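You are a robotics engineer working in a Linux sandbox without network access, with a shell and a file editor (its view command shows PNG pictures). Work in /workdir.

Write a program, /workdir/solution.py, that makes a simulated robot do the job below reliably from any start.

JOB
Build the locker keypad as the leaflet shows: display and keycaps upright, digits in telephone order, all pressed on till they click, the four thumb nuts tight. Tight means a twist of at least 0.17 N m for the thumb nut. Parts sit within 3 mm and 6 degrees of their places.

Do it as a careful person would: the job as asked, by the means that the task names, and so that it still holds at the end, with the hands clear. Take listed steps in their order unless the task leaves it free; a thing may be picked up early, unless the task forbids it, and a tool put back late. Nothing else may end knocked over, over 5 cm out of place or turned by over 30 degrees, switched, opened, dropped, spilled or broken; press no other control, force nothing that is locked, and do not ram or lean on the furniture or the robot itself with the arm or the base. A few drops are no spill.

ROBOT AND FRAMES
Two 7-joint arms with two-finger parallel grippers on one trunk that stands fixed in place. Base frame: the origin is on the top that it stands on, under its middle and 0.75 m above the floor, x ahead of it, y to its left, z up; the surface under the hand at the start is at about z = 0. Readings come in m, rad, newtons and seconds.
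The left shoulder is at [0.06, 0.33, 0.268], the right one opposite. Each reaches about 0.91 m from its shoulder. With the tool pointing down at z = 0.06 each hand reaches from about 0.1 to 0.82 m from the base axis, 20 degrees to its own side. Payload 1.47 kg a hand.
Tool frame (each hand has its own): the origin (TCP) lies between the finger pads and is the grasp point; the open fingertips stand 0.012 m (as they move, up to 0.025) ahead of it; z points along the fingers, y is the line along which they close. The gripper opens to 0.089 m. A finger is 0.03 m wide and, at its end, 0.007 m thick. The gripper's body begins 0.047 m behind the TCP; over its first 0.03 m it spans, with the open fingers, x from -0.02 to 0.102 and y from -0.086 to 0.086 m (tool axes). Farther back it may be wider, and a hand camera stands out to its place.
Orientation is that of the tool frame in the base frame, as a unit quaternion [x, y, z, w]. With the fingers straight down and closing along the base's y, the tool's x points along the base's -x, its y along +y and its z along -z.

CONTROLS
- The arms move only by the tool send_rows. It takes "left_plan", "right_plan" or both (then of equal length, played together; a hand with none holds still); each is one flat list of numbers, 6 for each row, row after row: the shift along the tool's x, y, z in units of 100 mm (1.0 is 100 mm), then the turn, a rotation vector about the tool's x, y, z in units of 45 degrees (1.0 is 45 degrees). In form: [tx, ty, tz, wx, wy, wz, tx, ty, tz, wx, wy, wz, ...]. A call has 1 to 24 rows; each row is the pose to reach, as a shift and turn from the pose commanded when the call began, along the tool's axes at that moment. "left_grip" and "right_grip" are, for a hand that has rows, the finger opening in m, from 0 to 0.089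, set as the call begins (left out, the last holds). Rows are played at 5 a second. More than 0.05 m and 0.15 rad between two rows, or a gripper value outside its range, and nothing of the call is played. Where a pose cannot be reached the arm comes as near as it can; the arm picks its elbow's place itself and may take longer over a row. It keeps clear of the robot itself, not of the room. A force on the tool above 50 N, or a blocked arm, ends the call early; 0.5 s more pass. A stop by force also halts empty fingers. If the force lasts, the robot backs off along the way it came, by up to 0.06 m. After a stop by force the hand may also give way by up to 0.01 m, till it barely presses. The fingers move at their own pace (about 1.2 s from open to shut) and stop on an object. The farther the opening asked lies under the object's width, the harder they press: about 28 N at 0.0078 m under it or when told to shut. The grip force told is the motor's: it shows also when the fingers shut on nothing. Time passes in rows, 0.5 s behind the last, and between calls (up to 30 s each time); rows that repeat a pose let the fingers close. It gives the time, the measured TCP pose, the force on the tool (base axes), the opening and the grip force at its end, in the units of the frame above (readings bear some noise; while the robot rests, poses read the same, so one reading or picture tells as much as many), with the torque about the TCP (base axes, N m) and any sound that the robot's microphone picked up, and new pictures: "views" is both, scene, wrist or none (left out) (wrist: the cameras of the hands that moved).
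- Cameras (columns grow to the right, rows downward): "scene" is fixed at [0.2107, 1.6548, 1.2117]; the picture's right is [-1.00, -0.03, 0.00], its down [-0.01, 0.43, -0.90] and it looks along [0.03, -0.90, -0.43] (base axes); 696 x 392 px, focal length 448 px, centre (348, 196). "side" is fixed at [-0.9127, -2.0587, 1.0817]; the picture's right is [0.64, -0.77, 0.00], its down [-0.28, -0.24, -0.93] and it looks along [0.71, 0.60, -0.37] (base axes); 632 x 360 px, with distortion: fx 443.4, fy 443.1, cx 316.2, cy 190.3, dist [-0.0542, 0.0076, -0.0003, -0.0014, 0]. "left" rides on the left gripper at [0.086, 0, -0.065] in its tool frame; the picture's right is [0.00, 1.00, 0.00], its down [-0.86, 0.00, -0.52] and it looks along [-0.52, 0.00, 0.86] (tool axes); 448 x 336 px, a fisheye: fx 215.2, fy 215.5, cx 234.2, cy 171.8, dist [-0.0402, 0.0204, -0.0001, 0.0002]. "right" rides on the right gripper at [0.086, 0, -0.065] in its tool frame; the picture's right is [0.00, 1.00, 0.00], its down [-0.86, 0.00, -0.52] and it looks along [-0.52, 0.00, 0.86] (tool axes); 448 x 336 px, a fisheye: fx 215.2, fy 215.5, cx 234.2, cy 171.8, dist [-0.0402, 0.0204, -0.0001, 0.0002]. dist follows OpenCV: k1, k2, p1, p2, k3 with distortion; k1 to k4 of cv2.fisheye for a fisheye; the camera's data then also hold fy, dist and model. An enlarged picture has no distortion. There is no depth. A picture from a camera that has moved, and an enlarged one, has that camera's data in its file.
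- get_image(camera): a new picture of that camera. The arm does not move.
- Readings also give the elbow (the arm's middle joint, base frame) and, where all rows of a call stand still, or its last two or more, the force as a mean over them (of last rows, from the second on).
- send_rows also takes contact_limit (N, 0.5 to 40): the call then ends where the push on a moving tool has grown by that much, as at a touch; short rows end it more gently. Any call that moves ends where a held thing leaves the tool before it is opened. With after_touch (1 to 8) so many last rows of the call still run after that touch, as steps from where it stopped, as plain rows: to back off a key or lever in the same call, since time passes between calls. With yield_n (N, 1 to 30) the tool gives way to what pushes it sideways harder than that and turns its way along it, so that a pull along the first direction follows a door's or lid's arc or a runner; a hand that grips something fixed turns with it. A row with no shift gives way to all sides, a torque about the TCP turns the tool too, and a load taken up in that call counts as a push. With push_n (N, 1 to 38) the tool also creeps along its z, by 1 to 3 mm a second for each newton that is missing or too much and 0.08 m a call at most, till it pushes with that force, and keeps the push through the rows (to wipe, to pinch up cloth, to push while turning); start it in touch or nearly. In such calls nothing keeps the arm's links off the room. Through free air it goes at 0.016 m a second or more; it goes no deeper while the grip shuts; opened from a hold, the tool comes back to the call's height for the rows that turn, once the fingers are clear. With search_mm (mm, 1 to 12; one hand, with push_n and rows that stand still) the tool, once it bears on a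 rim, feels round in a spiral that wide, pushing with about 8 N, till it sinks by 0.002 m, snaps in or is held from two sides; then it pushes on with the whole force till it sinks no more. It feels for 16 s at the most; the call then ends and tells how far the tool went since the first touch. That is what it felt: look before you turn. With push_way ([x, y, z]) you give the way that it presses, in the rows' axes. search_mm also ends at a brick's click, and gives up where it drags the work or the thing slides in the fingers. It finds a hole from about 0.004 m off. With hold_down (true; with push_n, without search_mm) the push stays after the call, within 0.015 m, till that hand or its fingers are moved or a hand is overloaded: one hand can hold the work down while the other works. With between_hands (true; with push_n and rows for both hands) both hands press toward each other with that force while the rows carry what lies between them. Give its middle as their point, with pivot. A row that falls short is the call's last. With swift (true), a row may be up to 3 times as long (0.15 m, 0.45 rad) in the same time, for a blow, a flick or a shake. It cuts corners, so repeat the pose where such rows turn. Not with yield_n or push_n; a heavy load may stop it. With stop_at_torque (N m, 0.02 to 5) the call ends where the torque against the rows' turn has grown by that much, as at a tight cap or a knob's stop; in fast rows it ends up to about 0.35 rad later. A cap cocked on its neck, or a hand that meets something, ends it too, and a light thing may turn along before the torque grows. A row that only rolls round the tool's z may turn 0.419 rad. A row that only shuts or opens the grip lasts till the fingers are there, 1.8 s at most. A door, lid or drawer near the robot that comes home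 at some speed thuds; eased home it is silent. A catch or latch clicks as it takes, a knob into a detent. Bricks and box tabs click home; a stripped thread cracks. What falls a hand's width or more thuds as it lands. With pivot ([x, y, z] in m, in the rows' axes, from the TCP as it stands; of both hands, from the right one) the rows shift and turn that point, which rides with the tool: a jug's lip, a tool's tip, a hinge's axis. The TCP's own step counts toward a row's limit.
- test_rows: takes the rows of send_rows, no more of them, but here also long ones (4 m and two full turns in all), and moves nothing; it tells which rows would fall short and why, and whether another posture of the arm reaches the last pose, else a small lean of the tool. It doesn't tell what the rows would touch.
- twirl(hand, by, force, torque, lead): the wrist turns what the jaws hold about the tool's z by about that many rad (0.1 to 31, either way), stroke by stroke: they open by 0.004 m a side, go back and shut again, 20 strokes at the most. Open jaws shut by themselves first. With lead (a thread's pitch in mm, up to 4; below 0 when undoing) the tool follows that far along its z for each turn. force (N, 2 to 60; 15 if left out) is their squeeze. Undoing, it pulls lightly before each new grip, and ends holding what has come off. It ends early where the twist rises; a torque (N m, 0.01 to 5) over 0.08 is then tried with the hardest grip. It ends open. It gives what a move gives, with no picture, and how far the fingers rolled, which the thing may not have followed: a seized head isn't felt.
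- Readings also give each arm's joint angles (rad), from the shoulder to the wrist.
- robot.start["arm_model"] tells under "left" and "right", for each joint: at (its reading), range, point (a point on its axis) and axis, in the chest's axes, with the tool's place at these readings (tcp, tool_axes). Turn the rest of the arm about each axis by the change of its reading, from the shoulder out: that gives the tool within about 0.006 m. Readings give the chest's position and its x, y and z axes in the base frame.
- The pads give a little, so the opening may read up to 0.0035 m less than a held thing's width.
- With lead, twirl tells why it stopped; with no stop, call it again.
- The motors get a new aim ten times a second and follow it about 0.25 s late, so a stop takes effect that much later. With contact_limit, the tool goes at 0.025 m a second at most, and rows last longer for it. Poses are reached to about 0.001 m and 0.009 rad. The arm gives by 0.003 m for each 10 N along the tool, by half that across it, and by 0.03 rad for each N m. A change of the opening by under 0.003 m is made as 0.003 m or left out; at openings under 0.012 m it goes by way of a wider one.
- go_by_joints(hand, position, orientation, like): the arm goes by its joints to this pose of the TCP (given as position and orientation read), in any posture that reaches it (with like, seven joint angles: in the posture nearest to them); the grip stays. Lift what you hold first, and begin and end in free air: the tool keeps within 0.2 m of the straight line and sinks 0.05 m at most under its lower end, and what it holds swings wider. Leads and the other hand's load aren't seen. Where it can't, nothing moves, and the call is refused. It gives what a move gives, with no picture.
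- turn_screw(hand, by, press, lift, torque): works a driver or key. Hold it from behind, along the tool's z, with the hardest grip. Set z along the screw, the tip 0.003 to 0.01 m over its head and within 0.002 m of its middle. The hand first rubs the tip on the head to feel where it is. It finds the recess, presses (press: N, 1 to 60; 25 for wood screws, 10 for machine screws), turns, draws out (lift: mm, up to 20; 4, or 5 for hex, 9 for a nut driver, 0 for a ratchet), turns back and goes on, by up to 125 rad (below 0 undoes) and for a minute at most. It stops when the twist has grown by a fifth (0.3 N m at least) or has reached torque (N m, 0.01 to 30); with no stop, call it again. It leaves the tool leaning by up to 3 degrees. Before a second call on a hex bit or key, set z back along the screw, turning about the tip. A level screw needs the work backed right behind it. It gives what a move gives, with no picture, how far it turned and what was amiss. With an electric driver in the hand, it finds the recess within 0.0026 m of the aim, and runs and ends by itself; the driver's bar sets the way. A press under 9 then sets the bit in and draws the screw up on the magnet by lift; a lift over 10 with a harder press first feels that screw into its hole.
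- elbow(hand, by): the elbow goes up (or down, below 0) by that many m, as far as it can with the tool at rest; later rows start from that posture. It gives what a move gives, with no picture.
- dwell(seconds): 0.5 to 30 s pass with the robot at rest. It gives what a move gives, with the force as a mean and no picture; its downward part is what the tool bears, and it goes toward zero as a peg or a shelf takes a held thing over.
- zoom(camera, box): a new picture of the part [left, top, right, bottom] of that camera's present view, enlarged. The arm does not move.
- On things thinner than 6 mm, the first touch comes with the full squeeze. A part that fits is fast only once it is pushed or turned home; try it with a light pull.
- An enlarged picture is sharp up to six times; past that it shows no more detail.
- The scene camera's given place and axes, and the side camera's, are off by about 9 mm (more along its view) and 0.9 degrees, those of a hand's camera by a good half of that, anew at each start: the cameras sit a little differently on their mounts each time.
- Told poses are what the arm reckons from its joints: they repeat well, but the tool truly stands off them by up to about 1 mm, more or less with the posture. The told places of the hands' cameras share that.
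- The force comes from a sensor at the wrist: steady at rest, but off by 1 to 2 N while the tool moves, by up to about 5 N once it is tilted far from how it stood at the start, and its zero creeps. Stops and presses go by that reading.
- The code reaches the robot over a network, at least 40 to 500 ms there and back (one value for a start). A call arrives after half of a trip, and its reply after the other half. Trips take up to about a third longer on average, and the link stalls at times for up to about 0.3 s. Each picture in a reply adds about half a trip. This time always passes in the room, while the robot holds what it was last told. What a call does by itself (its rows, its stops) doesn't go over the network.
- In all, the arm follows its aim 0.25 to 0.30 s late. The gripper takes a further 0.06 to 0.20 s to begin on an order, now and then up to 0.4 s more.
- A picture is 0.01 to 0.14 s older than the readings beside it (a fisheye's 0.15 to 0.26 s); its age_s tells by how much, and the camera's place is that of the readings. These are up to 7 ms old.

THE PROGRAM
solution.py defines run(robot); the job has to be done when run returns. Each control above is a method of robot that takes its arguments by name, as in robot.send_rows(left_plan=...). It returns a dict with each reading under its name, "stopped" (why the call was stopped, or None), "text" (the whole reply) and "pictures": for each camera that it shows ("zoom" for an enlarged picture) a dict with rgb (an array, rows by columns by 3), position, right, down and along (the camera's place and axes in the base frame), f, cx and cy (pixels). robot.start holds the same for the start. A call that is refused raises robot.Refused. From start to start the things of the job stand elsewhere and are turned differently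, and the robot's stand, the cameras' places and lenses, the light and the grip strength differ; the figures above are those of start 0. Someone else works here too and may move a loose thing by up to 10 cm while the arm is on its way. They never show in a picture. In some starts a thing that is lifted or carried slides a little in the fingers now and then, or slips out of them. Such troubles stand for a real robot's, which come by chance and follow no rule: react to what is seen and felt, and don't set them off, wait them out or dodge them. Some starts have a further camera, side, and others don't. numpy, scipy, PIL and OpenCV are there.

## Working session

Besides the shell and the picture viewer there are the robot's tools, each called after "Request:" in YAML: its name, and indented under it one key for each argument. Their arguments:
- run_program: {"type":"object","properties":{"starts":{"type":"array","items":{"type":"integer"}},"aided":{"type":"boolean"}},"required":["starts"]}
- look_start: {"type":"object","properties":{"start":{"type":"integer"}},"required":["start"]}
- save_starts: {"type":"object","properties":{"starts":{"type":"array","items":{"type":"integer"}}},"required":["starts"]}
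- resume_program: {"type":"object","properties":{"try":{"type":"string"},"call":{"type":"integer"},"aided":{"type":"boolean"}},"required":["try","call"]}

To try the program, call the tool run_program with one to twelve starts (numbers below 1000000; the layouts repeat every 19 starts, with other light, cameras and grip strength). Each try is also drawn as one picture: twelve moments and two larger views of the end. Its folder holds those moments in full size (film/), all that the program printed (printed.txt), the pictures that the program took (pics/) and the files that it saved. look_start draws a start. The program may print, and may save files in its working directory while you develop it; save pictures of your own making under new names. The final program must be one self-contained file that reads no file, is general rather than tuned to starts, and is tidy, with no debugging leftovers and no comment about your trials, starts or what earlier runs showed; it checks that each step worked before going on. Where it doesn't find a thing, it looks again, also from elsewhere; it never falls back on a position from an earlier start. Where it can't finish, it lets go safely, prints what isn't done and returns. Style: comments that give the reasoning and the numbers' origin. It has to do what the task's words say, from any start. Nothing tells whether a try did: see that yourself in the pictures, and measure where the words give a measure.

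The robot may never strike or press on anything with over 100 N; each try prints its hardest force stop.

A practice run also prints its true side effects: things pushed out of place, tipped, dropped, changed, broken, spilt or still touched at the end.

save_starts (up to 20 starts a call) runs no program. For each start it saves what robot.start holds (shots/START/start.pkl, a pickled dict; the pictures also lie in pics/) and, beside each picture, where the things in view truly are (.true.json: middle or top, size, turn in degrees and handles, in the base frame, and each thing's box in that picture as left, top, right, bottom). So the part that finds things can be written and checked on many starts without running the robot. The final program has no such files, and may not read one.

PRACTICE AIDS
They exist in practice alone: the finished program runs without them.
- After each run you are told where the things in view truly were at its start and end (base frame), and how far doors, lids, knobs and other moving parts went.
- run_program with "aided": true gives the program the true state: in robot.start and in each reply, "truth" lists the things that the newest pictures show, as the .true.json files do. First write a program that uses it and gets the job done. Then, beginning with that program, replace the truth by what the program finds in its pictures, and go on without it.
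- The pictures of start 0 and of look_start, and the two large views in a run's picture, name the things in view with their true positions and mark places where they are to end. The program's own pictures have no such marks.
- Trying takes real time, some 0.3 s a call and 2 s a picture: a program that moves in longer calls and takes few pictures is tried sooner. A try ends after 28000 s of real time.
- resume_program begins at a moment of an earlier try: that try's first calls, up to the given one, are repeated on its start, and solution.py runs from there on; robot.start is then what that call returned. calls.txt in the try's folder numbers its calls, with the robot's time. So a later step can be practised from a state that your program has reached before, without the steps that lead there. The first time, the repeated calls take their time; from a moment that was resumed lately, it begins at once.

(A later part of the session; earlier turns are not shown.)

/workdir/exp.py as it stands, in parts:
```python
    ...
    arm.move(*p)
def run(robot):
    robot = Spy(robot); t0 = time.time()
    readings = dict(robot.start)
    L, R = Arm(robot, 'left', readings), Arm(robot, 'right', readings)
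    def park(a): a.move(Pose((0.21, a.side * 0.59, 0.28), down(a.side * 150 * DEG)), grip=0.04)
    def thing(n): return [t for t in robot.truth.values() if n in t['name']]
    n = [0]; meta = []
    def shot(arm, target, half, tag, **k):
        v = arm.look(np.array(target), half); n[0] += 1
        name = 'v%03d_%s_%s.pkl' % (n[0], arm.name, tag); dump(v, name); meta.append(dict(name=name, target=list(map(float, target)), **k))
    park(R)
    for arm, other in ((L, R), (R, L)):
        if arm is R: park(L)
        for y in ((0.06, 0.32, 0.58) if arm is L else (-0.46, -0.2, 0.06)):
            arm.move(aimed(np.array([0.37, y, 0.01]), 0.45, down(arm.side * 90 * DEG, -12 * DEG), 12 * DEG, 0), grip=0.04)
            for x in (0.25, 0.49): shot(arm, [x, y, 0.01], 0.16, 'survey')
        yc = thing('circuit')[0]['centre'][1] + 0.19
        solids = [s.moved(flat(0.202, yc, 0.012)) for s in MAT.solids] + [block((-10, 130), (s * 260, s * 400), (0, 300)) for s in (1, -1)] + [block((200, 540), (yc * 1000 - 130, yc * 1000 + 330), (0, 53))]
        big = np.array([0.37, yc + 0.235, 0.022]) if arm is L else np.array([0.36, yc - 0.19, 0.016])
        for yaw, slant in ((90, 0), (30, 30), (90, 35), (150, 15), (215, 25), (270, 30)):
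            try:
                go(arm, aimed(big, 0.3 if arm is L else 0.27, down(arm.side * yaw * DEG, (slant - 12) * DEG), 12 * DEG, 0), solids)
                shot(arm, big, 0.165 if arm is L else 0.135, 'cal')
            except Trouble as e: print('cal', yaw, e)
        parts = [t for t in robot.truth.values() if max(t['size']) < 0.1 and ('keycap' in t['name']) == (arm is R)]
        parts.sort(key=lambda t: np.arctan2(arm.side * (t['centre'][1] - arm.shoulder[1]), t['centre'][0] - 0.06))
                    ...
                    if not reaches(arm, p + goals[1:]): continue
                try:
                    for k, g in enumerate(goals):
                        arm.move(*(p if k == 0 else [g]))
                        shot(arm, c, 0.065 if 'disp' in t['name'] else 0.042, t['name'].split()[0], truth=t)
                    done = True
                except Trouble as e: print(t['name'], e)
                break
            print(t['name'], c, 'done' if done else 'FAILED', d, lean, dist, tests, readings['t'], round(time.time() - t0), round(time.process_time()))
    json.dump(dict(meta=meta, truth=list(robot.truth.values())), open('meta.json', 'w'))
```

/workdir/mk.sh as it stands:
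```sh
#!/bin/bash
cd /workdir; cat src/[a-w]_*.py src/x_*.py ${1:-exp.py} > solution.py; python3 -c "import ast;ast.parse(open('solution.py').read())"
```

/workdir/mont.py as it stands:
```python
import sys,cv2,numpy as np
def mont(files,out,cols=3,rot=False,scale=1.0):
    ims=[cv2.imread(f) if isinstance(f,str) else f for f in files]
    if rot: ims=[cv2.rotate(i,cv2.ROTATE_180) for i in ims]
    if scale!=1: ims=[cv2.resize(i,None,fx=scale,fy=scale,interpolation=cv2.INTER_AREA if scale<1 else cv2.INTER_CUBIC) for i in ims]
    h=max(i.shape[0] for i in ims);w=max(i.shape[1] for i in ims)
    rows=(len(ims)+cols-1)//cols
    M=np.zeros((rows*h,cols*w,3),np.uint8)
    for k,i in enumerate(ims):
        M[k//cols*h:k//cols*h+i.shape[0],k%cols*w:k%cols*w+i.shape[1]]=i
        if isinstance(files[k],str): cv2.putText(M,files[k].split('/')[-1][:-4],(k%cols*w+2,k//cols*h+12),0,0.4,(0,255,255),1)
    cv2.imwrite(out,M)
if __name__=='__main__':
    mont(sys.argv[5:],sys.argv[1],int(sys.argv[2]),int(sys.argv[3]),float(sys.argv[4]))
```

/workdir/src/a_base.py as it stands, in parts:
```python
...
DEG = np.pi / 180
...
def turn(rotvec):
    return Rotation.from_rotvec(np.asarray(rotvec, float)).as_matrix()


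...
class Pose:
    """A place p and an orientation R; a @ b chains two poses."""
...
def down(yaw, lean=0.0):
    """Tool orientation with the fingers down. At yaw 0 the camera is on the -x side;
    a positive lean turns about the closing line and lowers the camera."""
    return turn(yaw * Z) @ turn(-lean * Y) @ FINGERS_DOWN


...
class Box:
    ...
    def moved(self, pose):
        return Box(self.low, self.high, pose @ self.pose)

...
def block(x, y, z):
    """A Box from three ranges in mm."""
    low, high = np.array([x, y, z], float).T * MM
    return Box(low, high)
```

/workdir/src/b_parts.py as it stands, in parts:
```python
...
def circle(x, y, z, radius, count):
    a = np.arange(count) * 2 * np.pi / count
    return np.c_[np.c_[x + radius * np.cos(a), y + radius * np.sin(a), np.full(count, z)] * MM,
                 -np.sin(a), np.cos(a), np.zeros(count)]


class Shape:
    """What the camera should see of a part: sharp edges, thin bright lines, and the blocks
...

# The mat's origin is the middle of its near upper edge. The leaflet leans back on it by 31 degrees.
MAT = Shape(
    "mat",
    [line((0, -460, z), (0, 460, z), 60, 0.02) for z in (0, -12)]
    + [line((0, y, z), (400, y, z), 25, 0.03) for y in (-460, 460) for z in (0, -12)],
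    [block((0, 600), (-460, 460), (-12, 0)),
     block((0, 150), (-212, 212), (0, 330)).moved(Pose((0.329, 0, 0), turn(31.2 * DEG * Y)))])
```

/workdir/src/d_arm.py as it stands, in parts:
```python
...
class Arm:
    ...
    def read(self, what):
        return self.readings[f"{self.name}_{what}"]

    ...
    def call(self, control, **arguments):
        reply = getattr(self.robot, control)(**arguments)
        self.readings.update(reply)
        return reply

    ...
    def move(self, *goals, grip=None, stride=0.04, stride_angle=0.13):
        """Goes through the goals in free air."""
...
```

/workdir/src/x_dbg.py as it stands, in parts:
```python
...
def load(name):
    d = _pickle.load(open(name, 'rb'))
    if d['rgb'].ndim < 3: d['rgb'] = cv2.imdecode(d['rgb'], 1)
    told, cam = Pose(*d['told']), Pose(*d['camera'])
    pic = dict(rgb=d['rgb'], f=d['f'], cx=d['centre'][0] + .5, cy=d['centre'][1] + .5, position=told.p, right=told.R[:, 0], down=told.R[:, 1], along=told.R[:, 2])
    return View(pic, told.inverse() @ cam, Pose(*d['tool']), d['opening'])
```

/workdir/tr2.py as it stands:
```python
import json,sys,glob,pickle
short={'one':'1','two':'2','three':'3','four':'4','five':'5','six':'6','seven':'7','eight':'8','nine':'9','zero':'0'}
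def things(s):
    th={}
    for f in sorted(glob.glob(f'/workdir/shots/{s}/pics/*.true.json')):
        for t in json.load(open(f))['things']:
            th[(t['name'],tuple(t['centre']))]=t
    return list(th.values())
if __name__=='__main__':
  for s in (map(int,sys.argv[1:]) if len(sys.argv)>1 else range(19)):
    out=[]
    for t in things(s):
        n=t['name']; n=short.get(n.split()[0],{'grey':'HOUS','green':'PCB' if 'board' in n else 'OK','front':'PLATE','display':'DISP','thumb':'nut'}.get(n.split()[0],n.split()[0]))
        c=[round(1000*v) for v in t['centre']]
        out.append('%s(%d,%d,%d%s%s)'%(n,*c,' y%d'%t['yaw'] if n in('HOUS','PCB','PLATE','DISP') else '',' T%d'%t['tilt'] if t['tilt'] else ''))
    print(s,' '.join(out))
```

View /workdir/v/m.png

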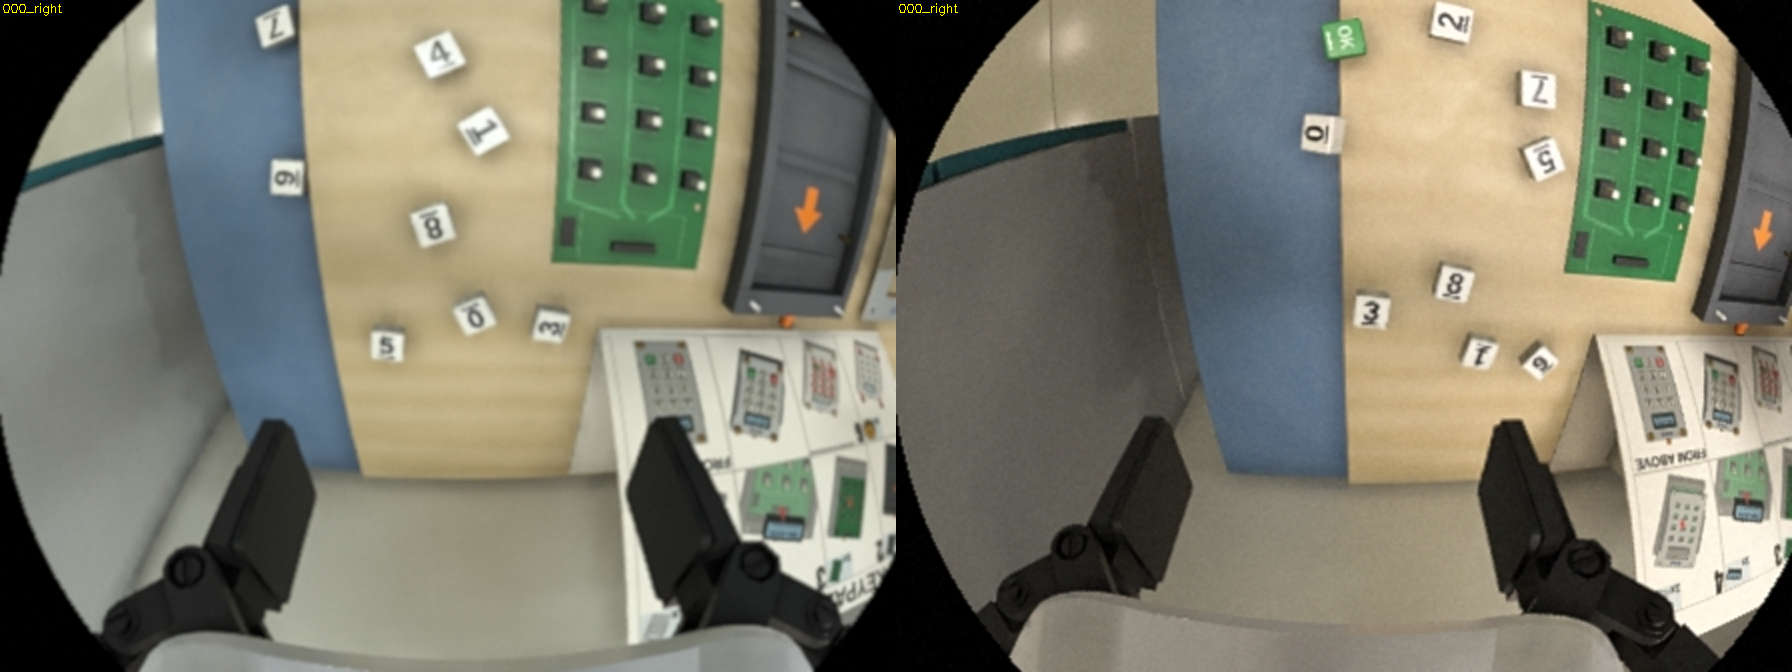

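View /workdir/v/m2.png

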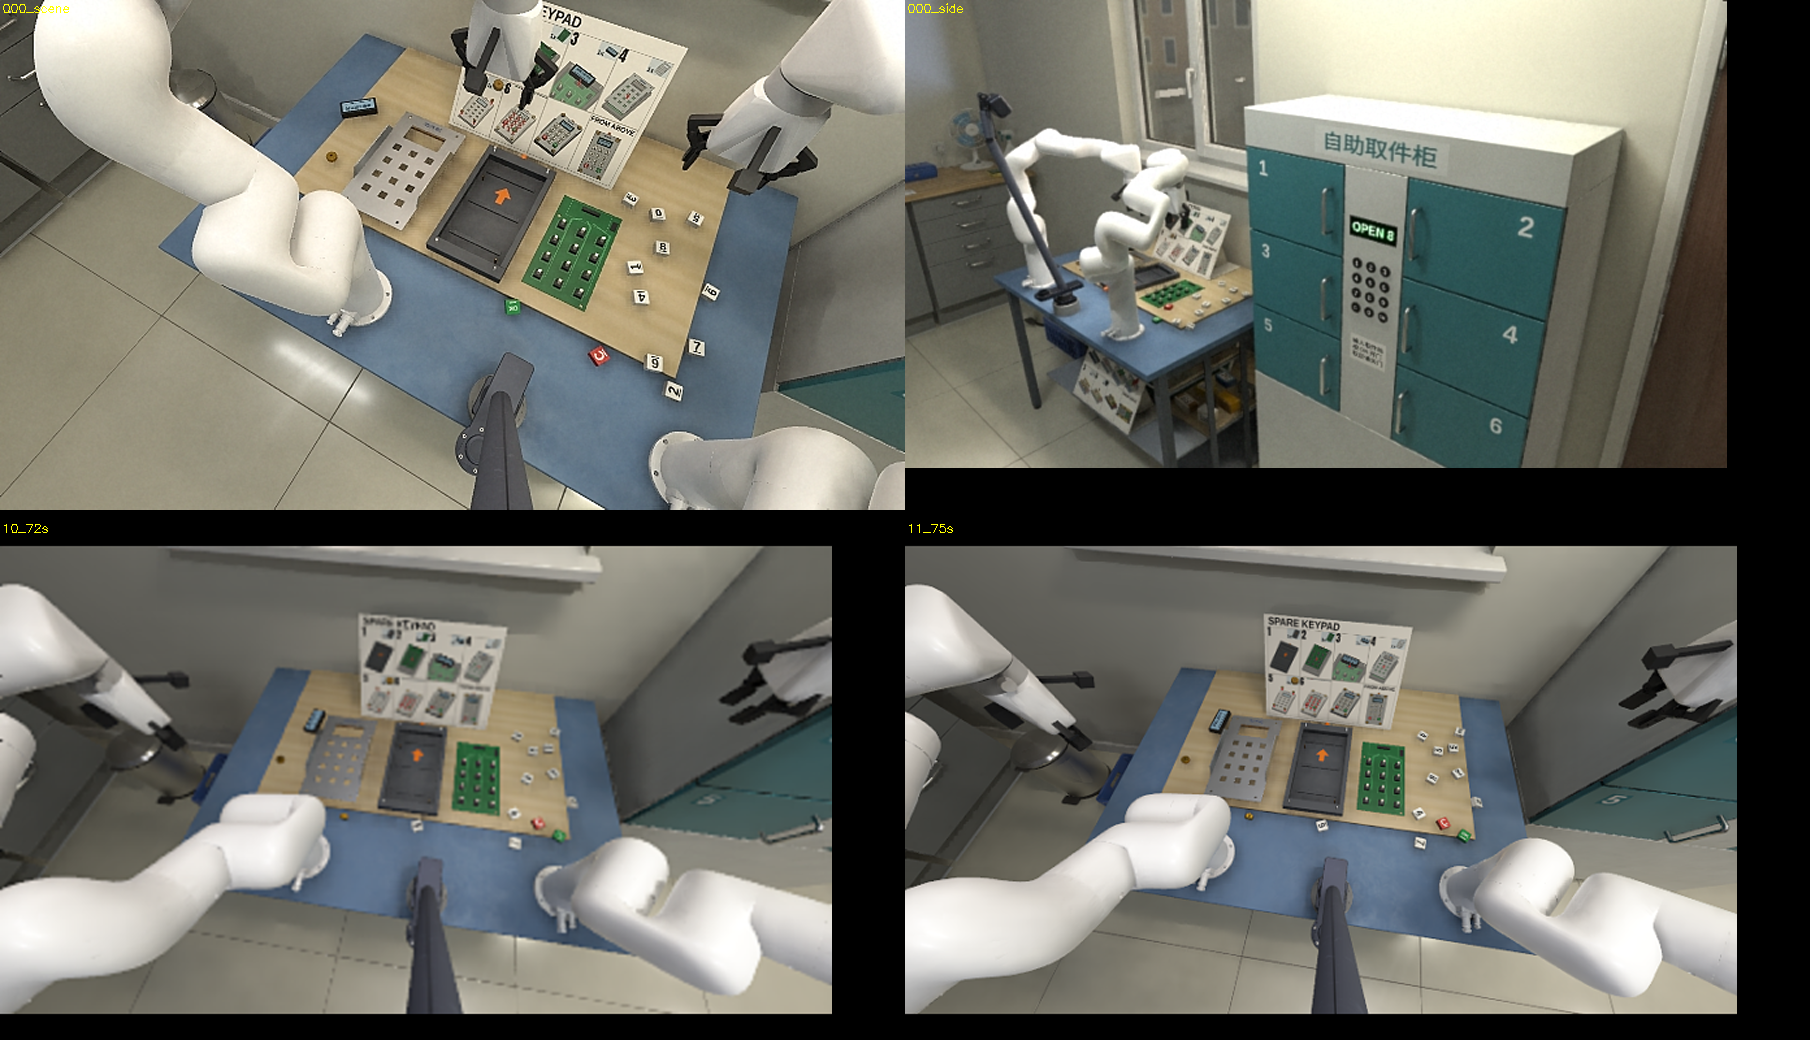

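```bash
cd /workdir; cat > g5.py <<'E'
import json,numpy as np,cv2
np.set_printoptions(suppress=True,precision=3)
def cam(s,c): return json.load(open(f'shots/{s}/pics/000_{c}.json'))
def ray(c,u):
    K=np.array([[c['f'],0,c['cx']],[0,c.get('fy',c['f']),c['cy']],[0,0,1]]); p=np.array([[u]],float)
    if c.get('model')=='fisheye': q=cv2.fisheye.undistortPoints(p,K,np.array(c['dist']))[0,0]
    else: q=cv2.undistortPoints(p,K,np.array(c.get('dist',[0]*5),float))[0,0]
    d=q[0]*np.array(c['right'])+q[1]*np.array(c['down'])+np.array(c['along']); return d/np.linalg.norm(d)
def hit(c,u,axis,v):
    d=ray(c,u);p=np.array(c['position']);return p+d*(v-p[axis])/d[axis]
if __name__=='__main__':
  a,b=cam(1,'right'),cam(14,'right')
  print('floor line 14',[hit(b,((x-896)/2,y/2),2,-0.75)-[0,-0.02,0] for x,y in((1128,120),(1150,250),(1185,400))])
  for Y in(-0.7,-0.75,-0.8,-0.85):
    print(Y,[hit(a,(x/2,y/2),1,Y+0.18) for x,y in((22,190),(162,145))],[hit(b,((x-896)/2,y/2),1,Y-0.02) for x,y in((917,190),(1125,130))])
  print('table',[hit(b,((x-896)/2,y/2),2,0)-[0,-0.02,0] for x,y in((1157,10),(1175,250),(1228,472))],[hit(a,(x/2,y/2),2,0)-[0,0.18,0] for x,y in((160,10),(190,300))])
  print('mat far',hit(b,((1350-896)/2,483/2),2,0.012),hit(a,(364/2,476/2),2,0.012))
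  c=cam(1,'scene');print(c['position'],[hit(c,(x/1.3,y/1.3),2,0)-[0,0.18,0] for x,y in((160,246),(365,34),(797,198))])
E
python3 g5.py; for s in $(seq 0 18); do python3 -c "
import json;print($s,json.load(open('shots/$s/pics/000_scene.json'))['position'],end=' ')"; done; python3 tr2.py | cut -c1-20 | tr '\n' ' '; python3 - <<'E'
import pickle
for s in range(19):
    d=pickle.load(open(f'/workdir/shots/{s}/start.pkl','rb')); print(s,d['left_position'],d['right_position'],d['right_elbow'])
E
```

```text
floor line 14 [array([ 0.314, -1.076, -0.75 ]), array([ 0.698, -1.059, -0.75 ]), array([ 1.24, -1.06, -0.75])]
-0.7 [array([ 0.344, -0.52 ,  0.106]), array([ 0.344, -0.52 , -0.112])] [array([ 0.352, -0.72 ,  0.172]), array([ 0.351, -0.72 , -0.1  ])]
-0.75 [array([ 0.342, -0.57 ,  0.075]), array([ 0.342, -0.57 , -0.172])] [array([ 0.35 , -0.77 ,  0.141]), array([ 0.35 , -0.77 , -0.183])]
-0.8 [array([ 0.341, -0.62 ,  0.044]), array([ 0.341, -0.62 , -0.232])] [array([ 0.349, -0.82 ,  0.11 ]), array([ 0.348, -0.82 , -0.267])]
-0.85 [array([ 0.34 , -0.67 ,  0.013]), array([ 0.34 , -0.67 , -0.292])] [array([ 0.348, -0.87 ,  0.08 ]), array([ 0.347, -0.87 , -0.351])]
table [array([ 0.254, -0.605,  0.   ]), array([ 0.464, -0.606,  0.   ]), array([ 0.737, -0.605,  0.   ])] [array([ 0.215, -0.599,  0.   ]), array([ 0.506, -0.611,  0.   ])]
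mat far [ 0.734 -0.478  0.012] [ 0.73  -0.269  0.012]
[-0.1, 0.0323, 0.776] [array([-0.044,  0.606,  0.   ]), array([0.759, 0.609, 0.   ]), array([ 0.747, -0.598,  0.   ])]
0 [0.2107, 1.6548, 1.2117] 1 [-0.1, 0.0323, 0.776] 2 [0.013, 1.1119, 0.6779] 3 [-0.0897, 0.0137, 0.7792] 4 [-0.0519, 1.1381, 0.6753] 5 [-0.0894, 0.0104, 0.7788] 6 [-0.0245, 0.5824, 1.4581] 7 [-0.0886, -0.0112, 0.7798] 8 [-0.0947, 0.0264, 0.7782] 9 [0.2755, 1.8206, 0.9152] 10 [-1.1471, -2.9228, 1.4103] 11 [-0.0904, 0.0179, 0.7794] 12 [0.1597, 1.9927, 0.7661] 13 [0.4856, 1.7617, 0.7708] 14 [-0.5688, -1.6409, 1.4095] 15 [0.0449, 0.6421, 1.398] 16 [-0.0947, 0.0255, 0.7778] 17 [-0.0892, 0.0145, 0.7797] 18 [-0.6498, -2.1763, 0.7086] 0 HOUS(331,-8,32 y83 1 HOUS(370,180,32 y- 2 HOUS(370,80,32 y-9 3 HOUS(370,80,32 y-9 4 HOUS(370,180,32 y- 5 HOUS(370,80,32 y-9 6 HOUS(370,-70,32 y- 7 HOUS(370,-20,32 y- 8 HOUS(345,215,32 y9 9 HOUS(370,80,32 y-9 10 HOUS(370,-20,32 y 11 HOUS(370,80,32 y- 12 HOUS(370,180,32 y 13 HOUS(370,-20,32 y 14 HOUS(370,-20,32 y 15 HOUS(370,-70,32 y 16 HOUS(370,180,32 y 17 HOUS(370,80,32 y- 18 HOUS(370,180,32 y 0 [0.3899, 0.0364, 0.3158] [0.3314, -0.3229, 0.3587] [-0.021, -0.5209, 0.481]
1 [0.4057, 0.2228, 0.2983] [0.4392, -0.1468, 0.2719] [0.091, -0.3898, 0.5579]
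2 [0.4469, 0.1197, 0.254] [0.4827, -0.313, 0.2544] [0.094, -0.4879, 0.5181]
3 [0.383, 0.0827, 0.3336] [0.3838, -0.2585, 0.3393] [0.0649, -0.5241, 0.494]
4 [0.3575, 0.1599, 0.3456] [0.4444, -0.1309, 0.2763] [0.0761, -0.3419, 0.565]
5 [0.3719, 0.1239, 0.339] [0.4183, -0.1975, 0.3056] [0.0979, -0.4781, 0.523]
6 [0.523, -0.0043, 0.2536] [0.4107, -0.4628, 0.3503] [0.0519, -0.237, 0.5509]
7 [0.3852, 0.0717, 0.3018] [0.4001, -0.3386, 0.3009] [0.0179, -0.519, 0.4941]
8 [0.3757, 0.2699, 0.3307] [0.4911, -0.1023, 0.261] [0.1172, -0.3019, 0.559]
9 [0.454, 0.0892, 0.2686] [0.486, -0.3851, 0.2814] [0.0849, -0.241, 0.551]
10 [0.46, 0.0464, 0.2339] [0.3708, -0.2772, 0.3338] [0.0349, -0.522, 0.4939]
11 [0.3789, 0.0965, 0.3099] [0.3551, -0.1653, 0.3254] [0.0251, -0.433, 0.5449]
12 [0.4196, 0.1938, 0.2603] [0.3671, -0.1362, 0.348] [0.042, -0.4091, 0.5538]
13 [0.3858, 0.0676, 0.3385] [0.4239, -0.388, 0.314] [0.0339, -0.2148, 0.5409]
14 [0.5059, -0.0046, 0.2605] [0.4444, -0.4616, 0.2656] [0.0721, -0.2591, 0.5569]
15 [0.4608, -0.0316, 0.3127] [0.3616, -0.3793, 0.3622] [-0.0101, -0.1922, 0.522]
16 [0.3473, 0.1807, 0.3371] [0.3747, -0.1142, 0.3156] [0.0359, -0.3749, 0.561]
17 [0.3758, 0.1091, 0.3447] [0.4311, -0.168, 0.281] [0.109, -0.4478, 0.537]
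18 [0.3894, 0.25, 0.3011] [0.4801, -0.1184, 0.2599] [0.1011, -0.3088, 0.5621]
```

```bash
cd /workdir; python3 - <<'E'
from g5 import *
c=cam(1,'scene')
for X in (0.32,0.34): print(X,[hit(c,(x/1.3,y/1.3),0,X)-[0,0.18,0] for x,y in((782,386),(903,360))])
c=cam(5,'scene')
print([hit(c,((x-905)/1.3*696/640,(y-546)/1.3*696/640),0,0.33)-[0,0.08,0] for x,y in((1535,836),(1735,745))])
print('sill',[[hit(c,((x-905)/1.3*696/640,(y-546)/1.3*696/640),0,X) for x,y in((1490,570),(1490,583))] for X in (0.6,0.7,0.8)])
c=cam(0,'scene')
print('sill',[[hit(c,(x,y),1,Y) for x,y in((186,296),(268,149))] for Y in (0.6,0.7,-0.5,-0.4)])
E
grep -c . runs/027_start5/calls.txt; ls runs/027_start5; python3 - <<'E'
import json,glob
print(open(sorted(glob.glob('/workdir/runs/027_start5/pics/*zoom.json'))[-1]).read())
E
```

```text
0.32 [array([ 0.32 , -0.668, -0.059]), array([ 0.32 , -0.667,  0.183])]
0.34 [array([ 0.34 , -0.693, -0.099]), array([ 0.34 , -0.691,  0.155])]
[array([ 0.33 , -0.773, -0.201]), array([ 0.33 , -0.782,  0.347])]
sill [[array([ 0.6  , -0.231,  0.478]), array([ 0.6  , -0.243,  0.455])], [array([ 0.7  , -0.266,  0.435]), array([ 0.7  , -0.28 ,  0.408])], [array([ 0.8  , -0.301,  0.391]), array([ 0.8  , -0.317,  0.361])]]
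sill [[array([0.722, 0.6  , 0.366]), array([0.441, 0.6  , 0.83 ])], [array([0.673, 0.7  , 0.446]), array([0.419, 0.7  , 0.866])], [array([ 1.255, -0.5  , -0.516]), array([ 0.681, -0.5  ,  0.432])], [array([ 1.206, -0.4  , -0.436]), array([ 0.659, -0.4  ,  0.468])]]
61
calls.txt
film
film.png
pics
printed.txt
solution.py
v001_left_survey.pkl
v002_left_survey.pkl
v003_left_survey.pkl
v004_left_survey.pkl
v005_left_survey.pkl
v006_left_survey.pkl
v007_left_cal.pkl
v008_left_cal.pkl
v009_left_cal.pkl
v010_left_cal.pkl
v011_left_cal.pkl
v012_left_cal.pkl
v013_left_thumb.pkl
v014_left_thumb.pkl
v015_left_thumb.pkl
v016_left_display.pkl
v017_left_display.pkl
v018_left_display.pkl
v019_left_thumb.pkl
v020_left_thumb.pkl
v021_left_thumb.pkl
v022_left_thumb.pkl
v023_left_thumb.pkl
v024_left_thumb.pkl
v025_left_thumb.pkl
v026_left_thumb.pkl
v027_left_thumb.pkl
v028_right_survey.pkl
v029_right_survey.pkl
{"position": [0.3704, -0.457, 0.4591], "right": [1.0, 0.0078, -0.0054], "down": [0.0092, -0.9446, 0.3282], "along": [-0.0025, -0.3282, -0.9446], "f": 474.8, "cx": 38.4, "cy": 439.6, "age_s": 0.224}
```

```bash
cd /workdir; python3 - <<'E'
from g5 import *
import cv2
from mont import mont
yc={1:.18,5:.08,7:-.02,8:.18,6:-.07,2:.08}
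ims=[]
for s in yc:
    c=cam(s,'scene'); im=cv2.imread(f'shots/{s}/pics/000_scene.png')
    K=np.array([[c['f'],0,c['cx']],[0,c.get('fy',c['f']),c['cy']],[0,0,1]]); R=np.array([c['right'],c['down'],c['along']])
    def line(a,b,col):
        P=np.linspace(a,b,80)+[0,yc[s],0]; q=(P-c['position'])@R.T; q=q[q[:,2]>0.1]
        q=q[np.hypot(q[:,0],q[:,1])/q[:,2]<1.2]
        if len(q)==0: return
        u=cv2.projectPoints(q,np.zeros(3),np.zeros(3),K,np.array(c.get('dist',[0]*5),float))[0][:,0]
        for p in u: cv2.circle(im,tuple(np.round(p).astype(int)),1,col,-1)
    line([0.33,-0.68,-0.75],[0.33,-0.68,0.7],(0,0,255)); line([0.33,-0.78,-0.75],[0.33,-0.78,0.7],(0,255,255))
    line([0.68,-0.35,0.44],[0.68,0.7,0.44],(255,0,255)); line([0.745,-0.605,0],[0.745,0.605,0],(0,255,0));line([0,-0.605,0],[0.745,-0.605,0],(0,255,0))
    ims.append(im)
mont(ims,'v/m.png',2,scale=1.2)
E
```

```text
(no output)
```

View /workdir/v/m.png

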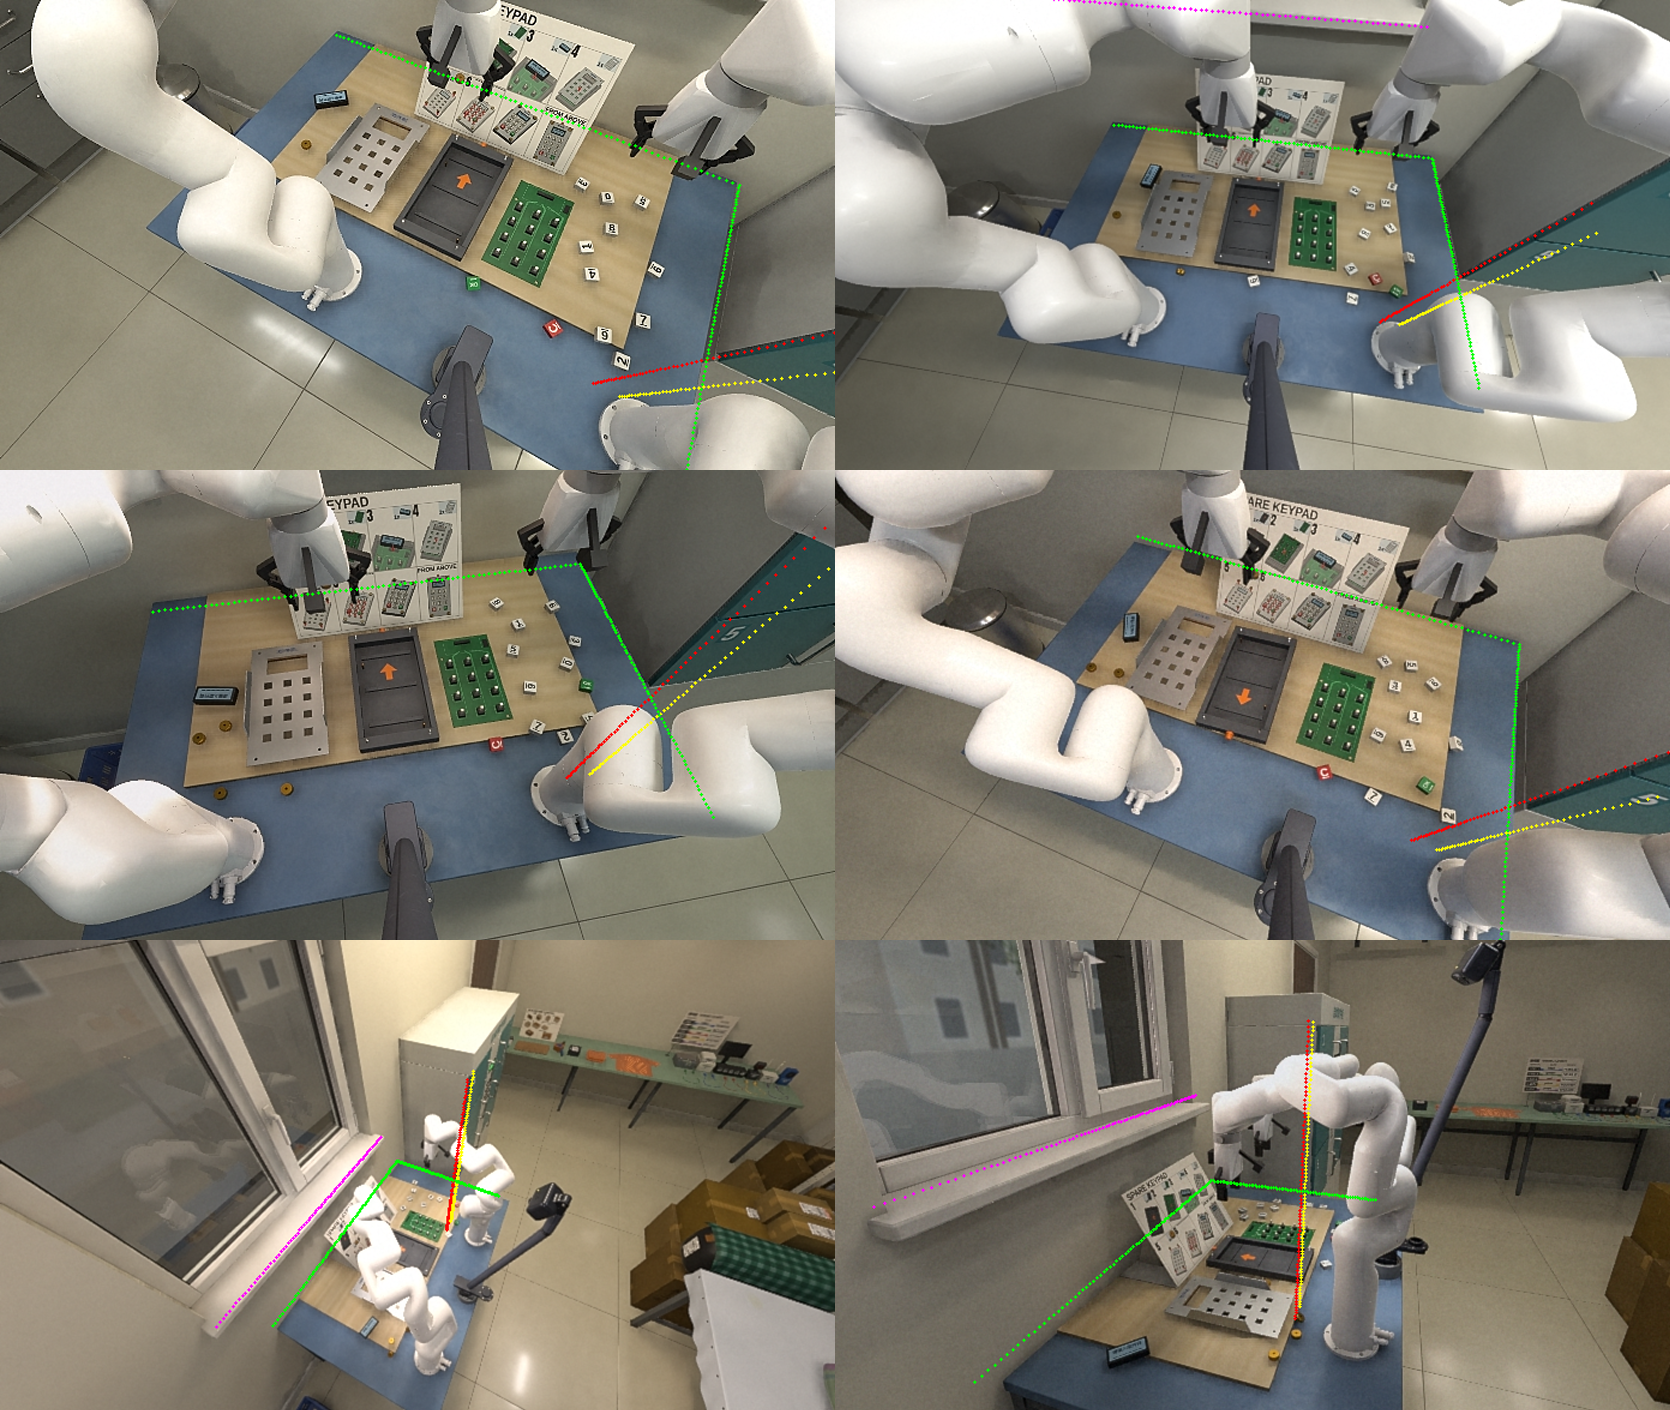

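```bash
cd /workdir; python3 - <<'E'
s=open('src/b_parts.py').read()
a=s.index("# The mat's origin")
s=s[:a]+'''# The mat's origin is the middle of its near upper edge.
MAT = Shape(
    "mat",
    [line((0, -460, z), (0, 460, z), 60, 0.02) for z in (0, -12)]
    + [line((0, y, z), (400, y, z), 25, 0.03) for y in (-460, 460) for z in (0, -12)],
    [block((0, 535), (-460, 460), (-12, 0))])

# What stands round the mat, in its frame: the table, the leaflet (leaning back by 31 degrees),
# the parcel locker, the window sill and the wall.
TABLE = block((-250, 545), (-605, 605), (-50, -12))
LEAFLET = block((0, 150), (-212, 212), (0, 330)).moved(Pose((0.329, 0, 0), turn(31.2 * DEG * Y)))
ROOM = [TABLE, LEAFLET, block((85, 600), (-1500, -635), (-700, 1000)),
        block((450, 600), (-400, 800), (330, 450)), block((545, 700), (-1500, 1500), (-700, 1500))]
'''
open('src/b_parts.py','w').write(s)
s=open('exp.py').read()
s=s.replace("def park(a): a.move(Pose((0.21, a.side * 0.59, 0.28), down(a.side * 150 * DEG)), grip=0.04)\n    def thing(n): return [t for t in robot.truth.values() if n in t['name']]",
"def thing(n): return [t for t in robot.truth.values() if n in t['name']]\n    yc = thing('circuit')[0]['centre'][1] + 0.19\n    def park(a): a.move(Pose((0.34, yc + a.side * 0.47, 0.28), down(a.side * 90 * DEG)), grip=0.04)")
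s=s.replace("for y in ((0.06, 0.32, 0.58) if arm is L else (-0.46, -0.2, 0.06)):","e0 = arm.read('elbow'); r = arm.call('elbow', hand=arm.name, by=0.15); print(e0, arm.read('elbow'), r['stopped'], r['t'])\n        for y in ((0.58, 0.32, yc) if arm is L else (yc - 0.38, yc - 0.14)):")
s=s.replace("for x in (0.25, 0.49): shot(arm, [x, y, 0.01], 0.16, 'survey')","for x in (0.25, 0.49): shot(arm, [x, y - (0.04 if arm is R else 0), 0.01], 0.16, 'survey')")
s=s.replace("for s in MAT.solids]","for s in MAT.solids + ROOM]")
s=s.replace("""readings['t'], round""","""arm.read('elbow'), readings['t'], round""")
s=s.replace("            print(t['name'], c,","            print(t['name'], c,",1)
s=s.replace("def run(robot):\n","def run(robot):\n    import sys; sys.stdout = open('log.txt', 'w', buffering=1)\n")
open('exp.py','w').write(s)
E
./mk.sh
```

```text
(no output)
```

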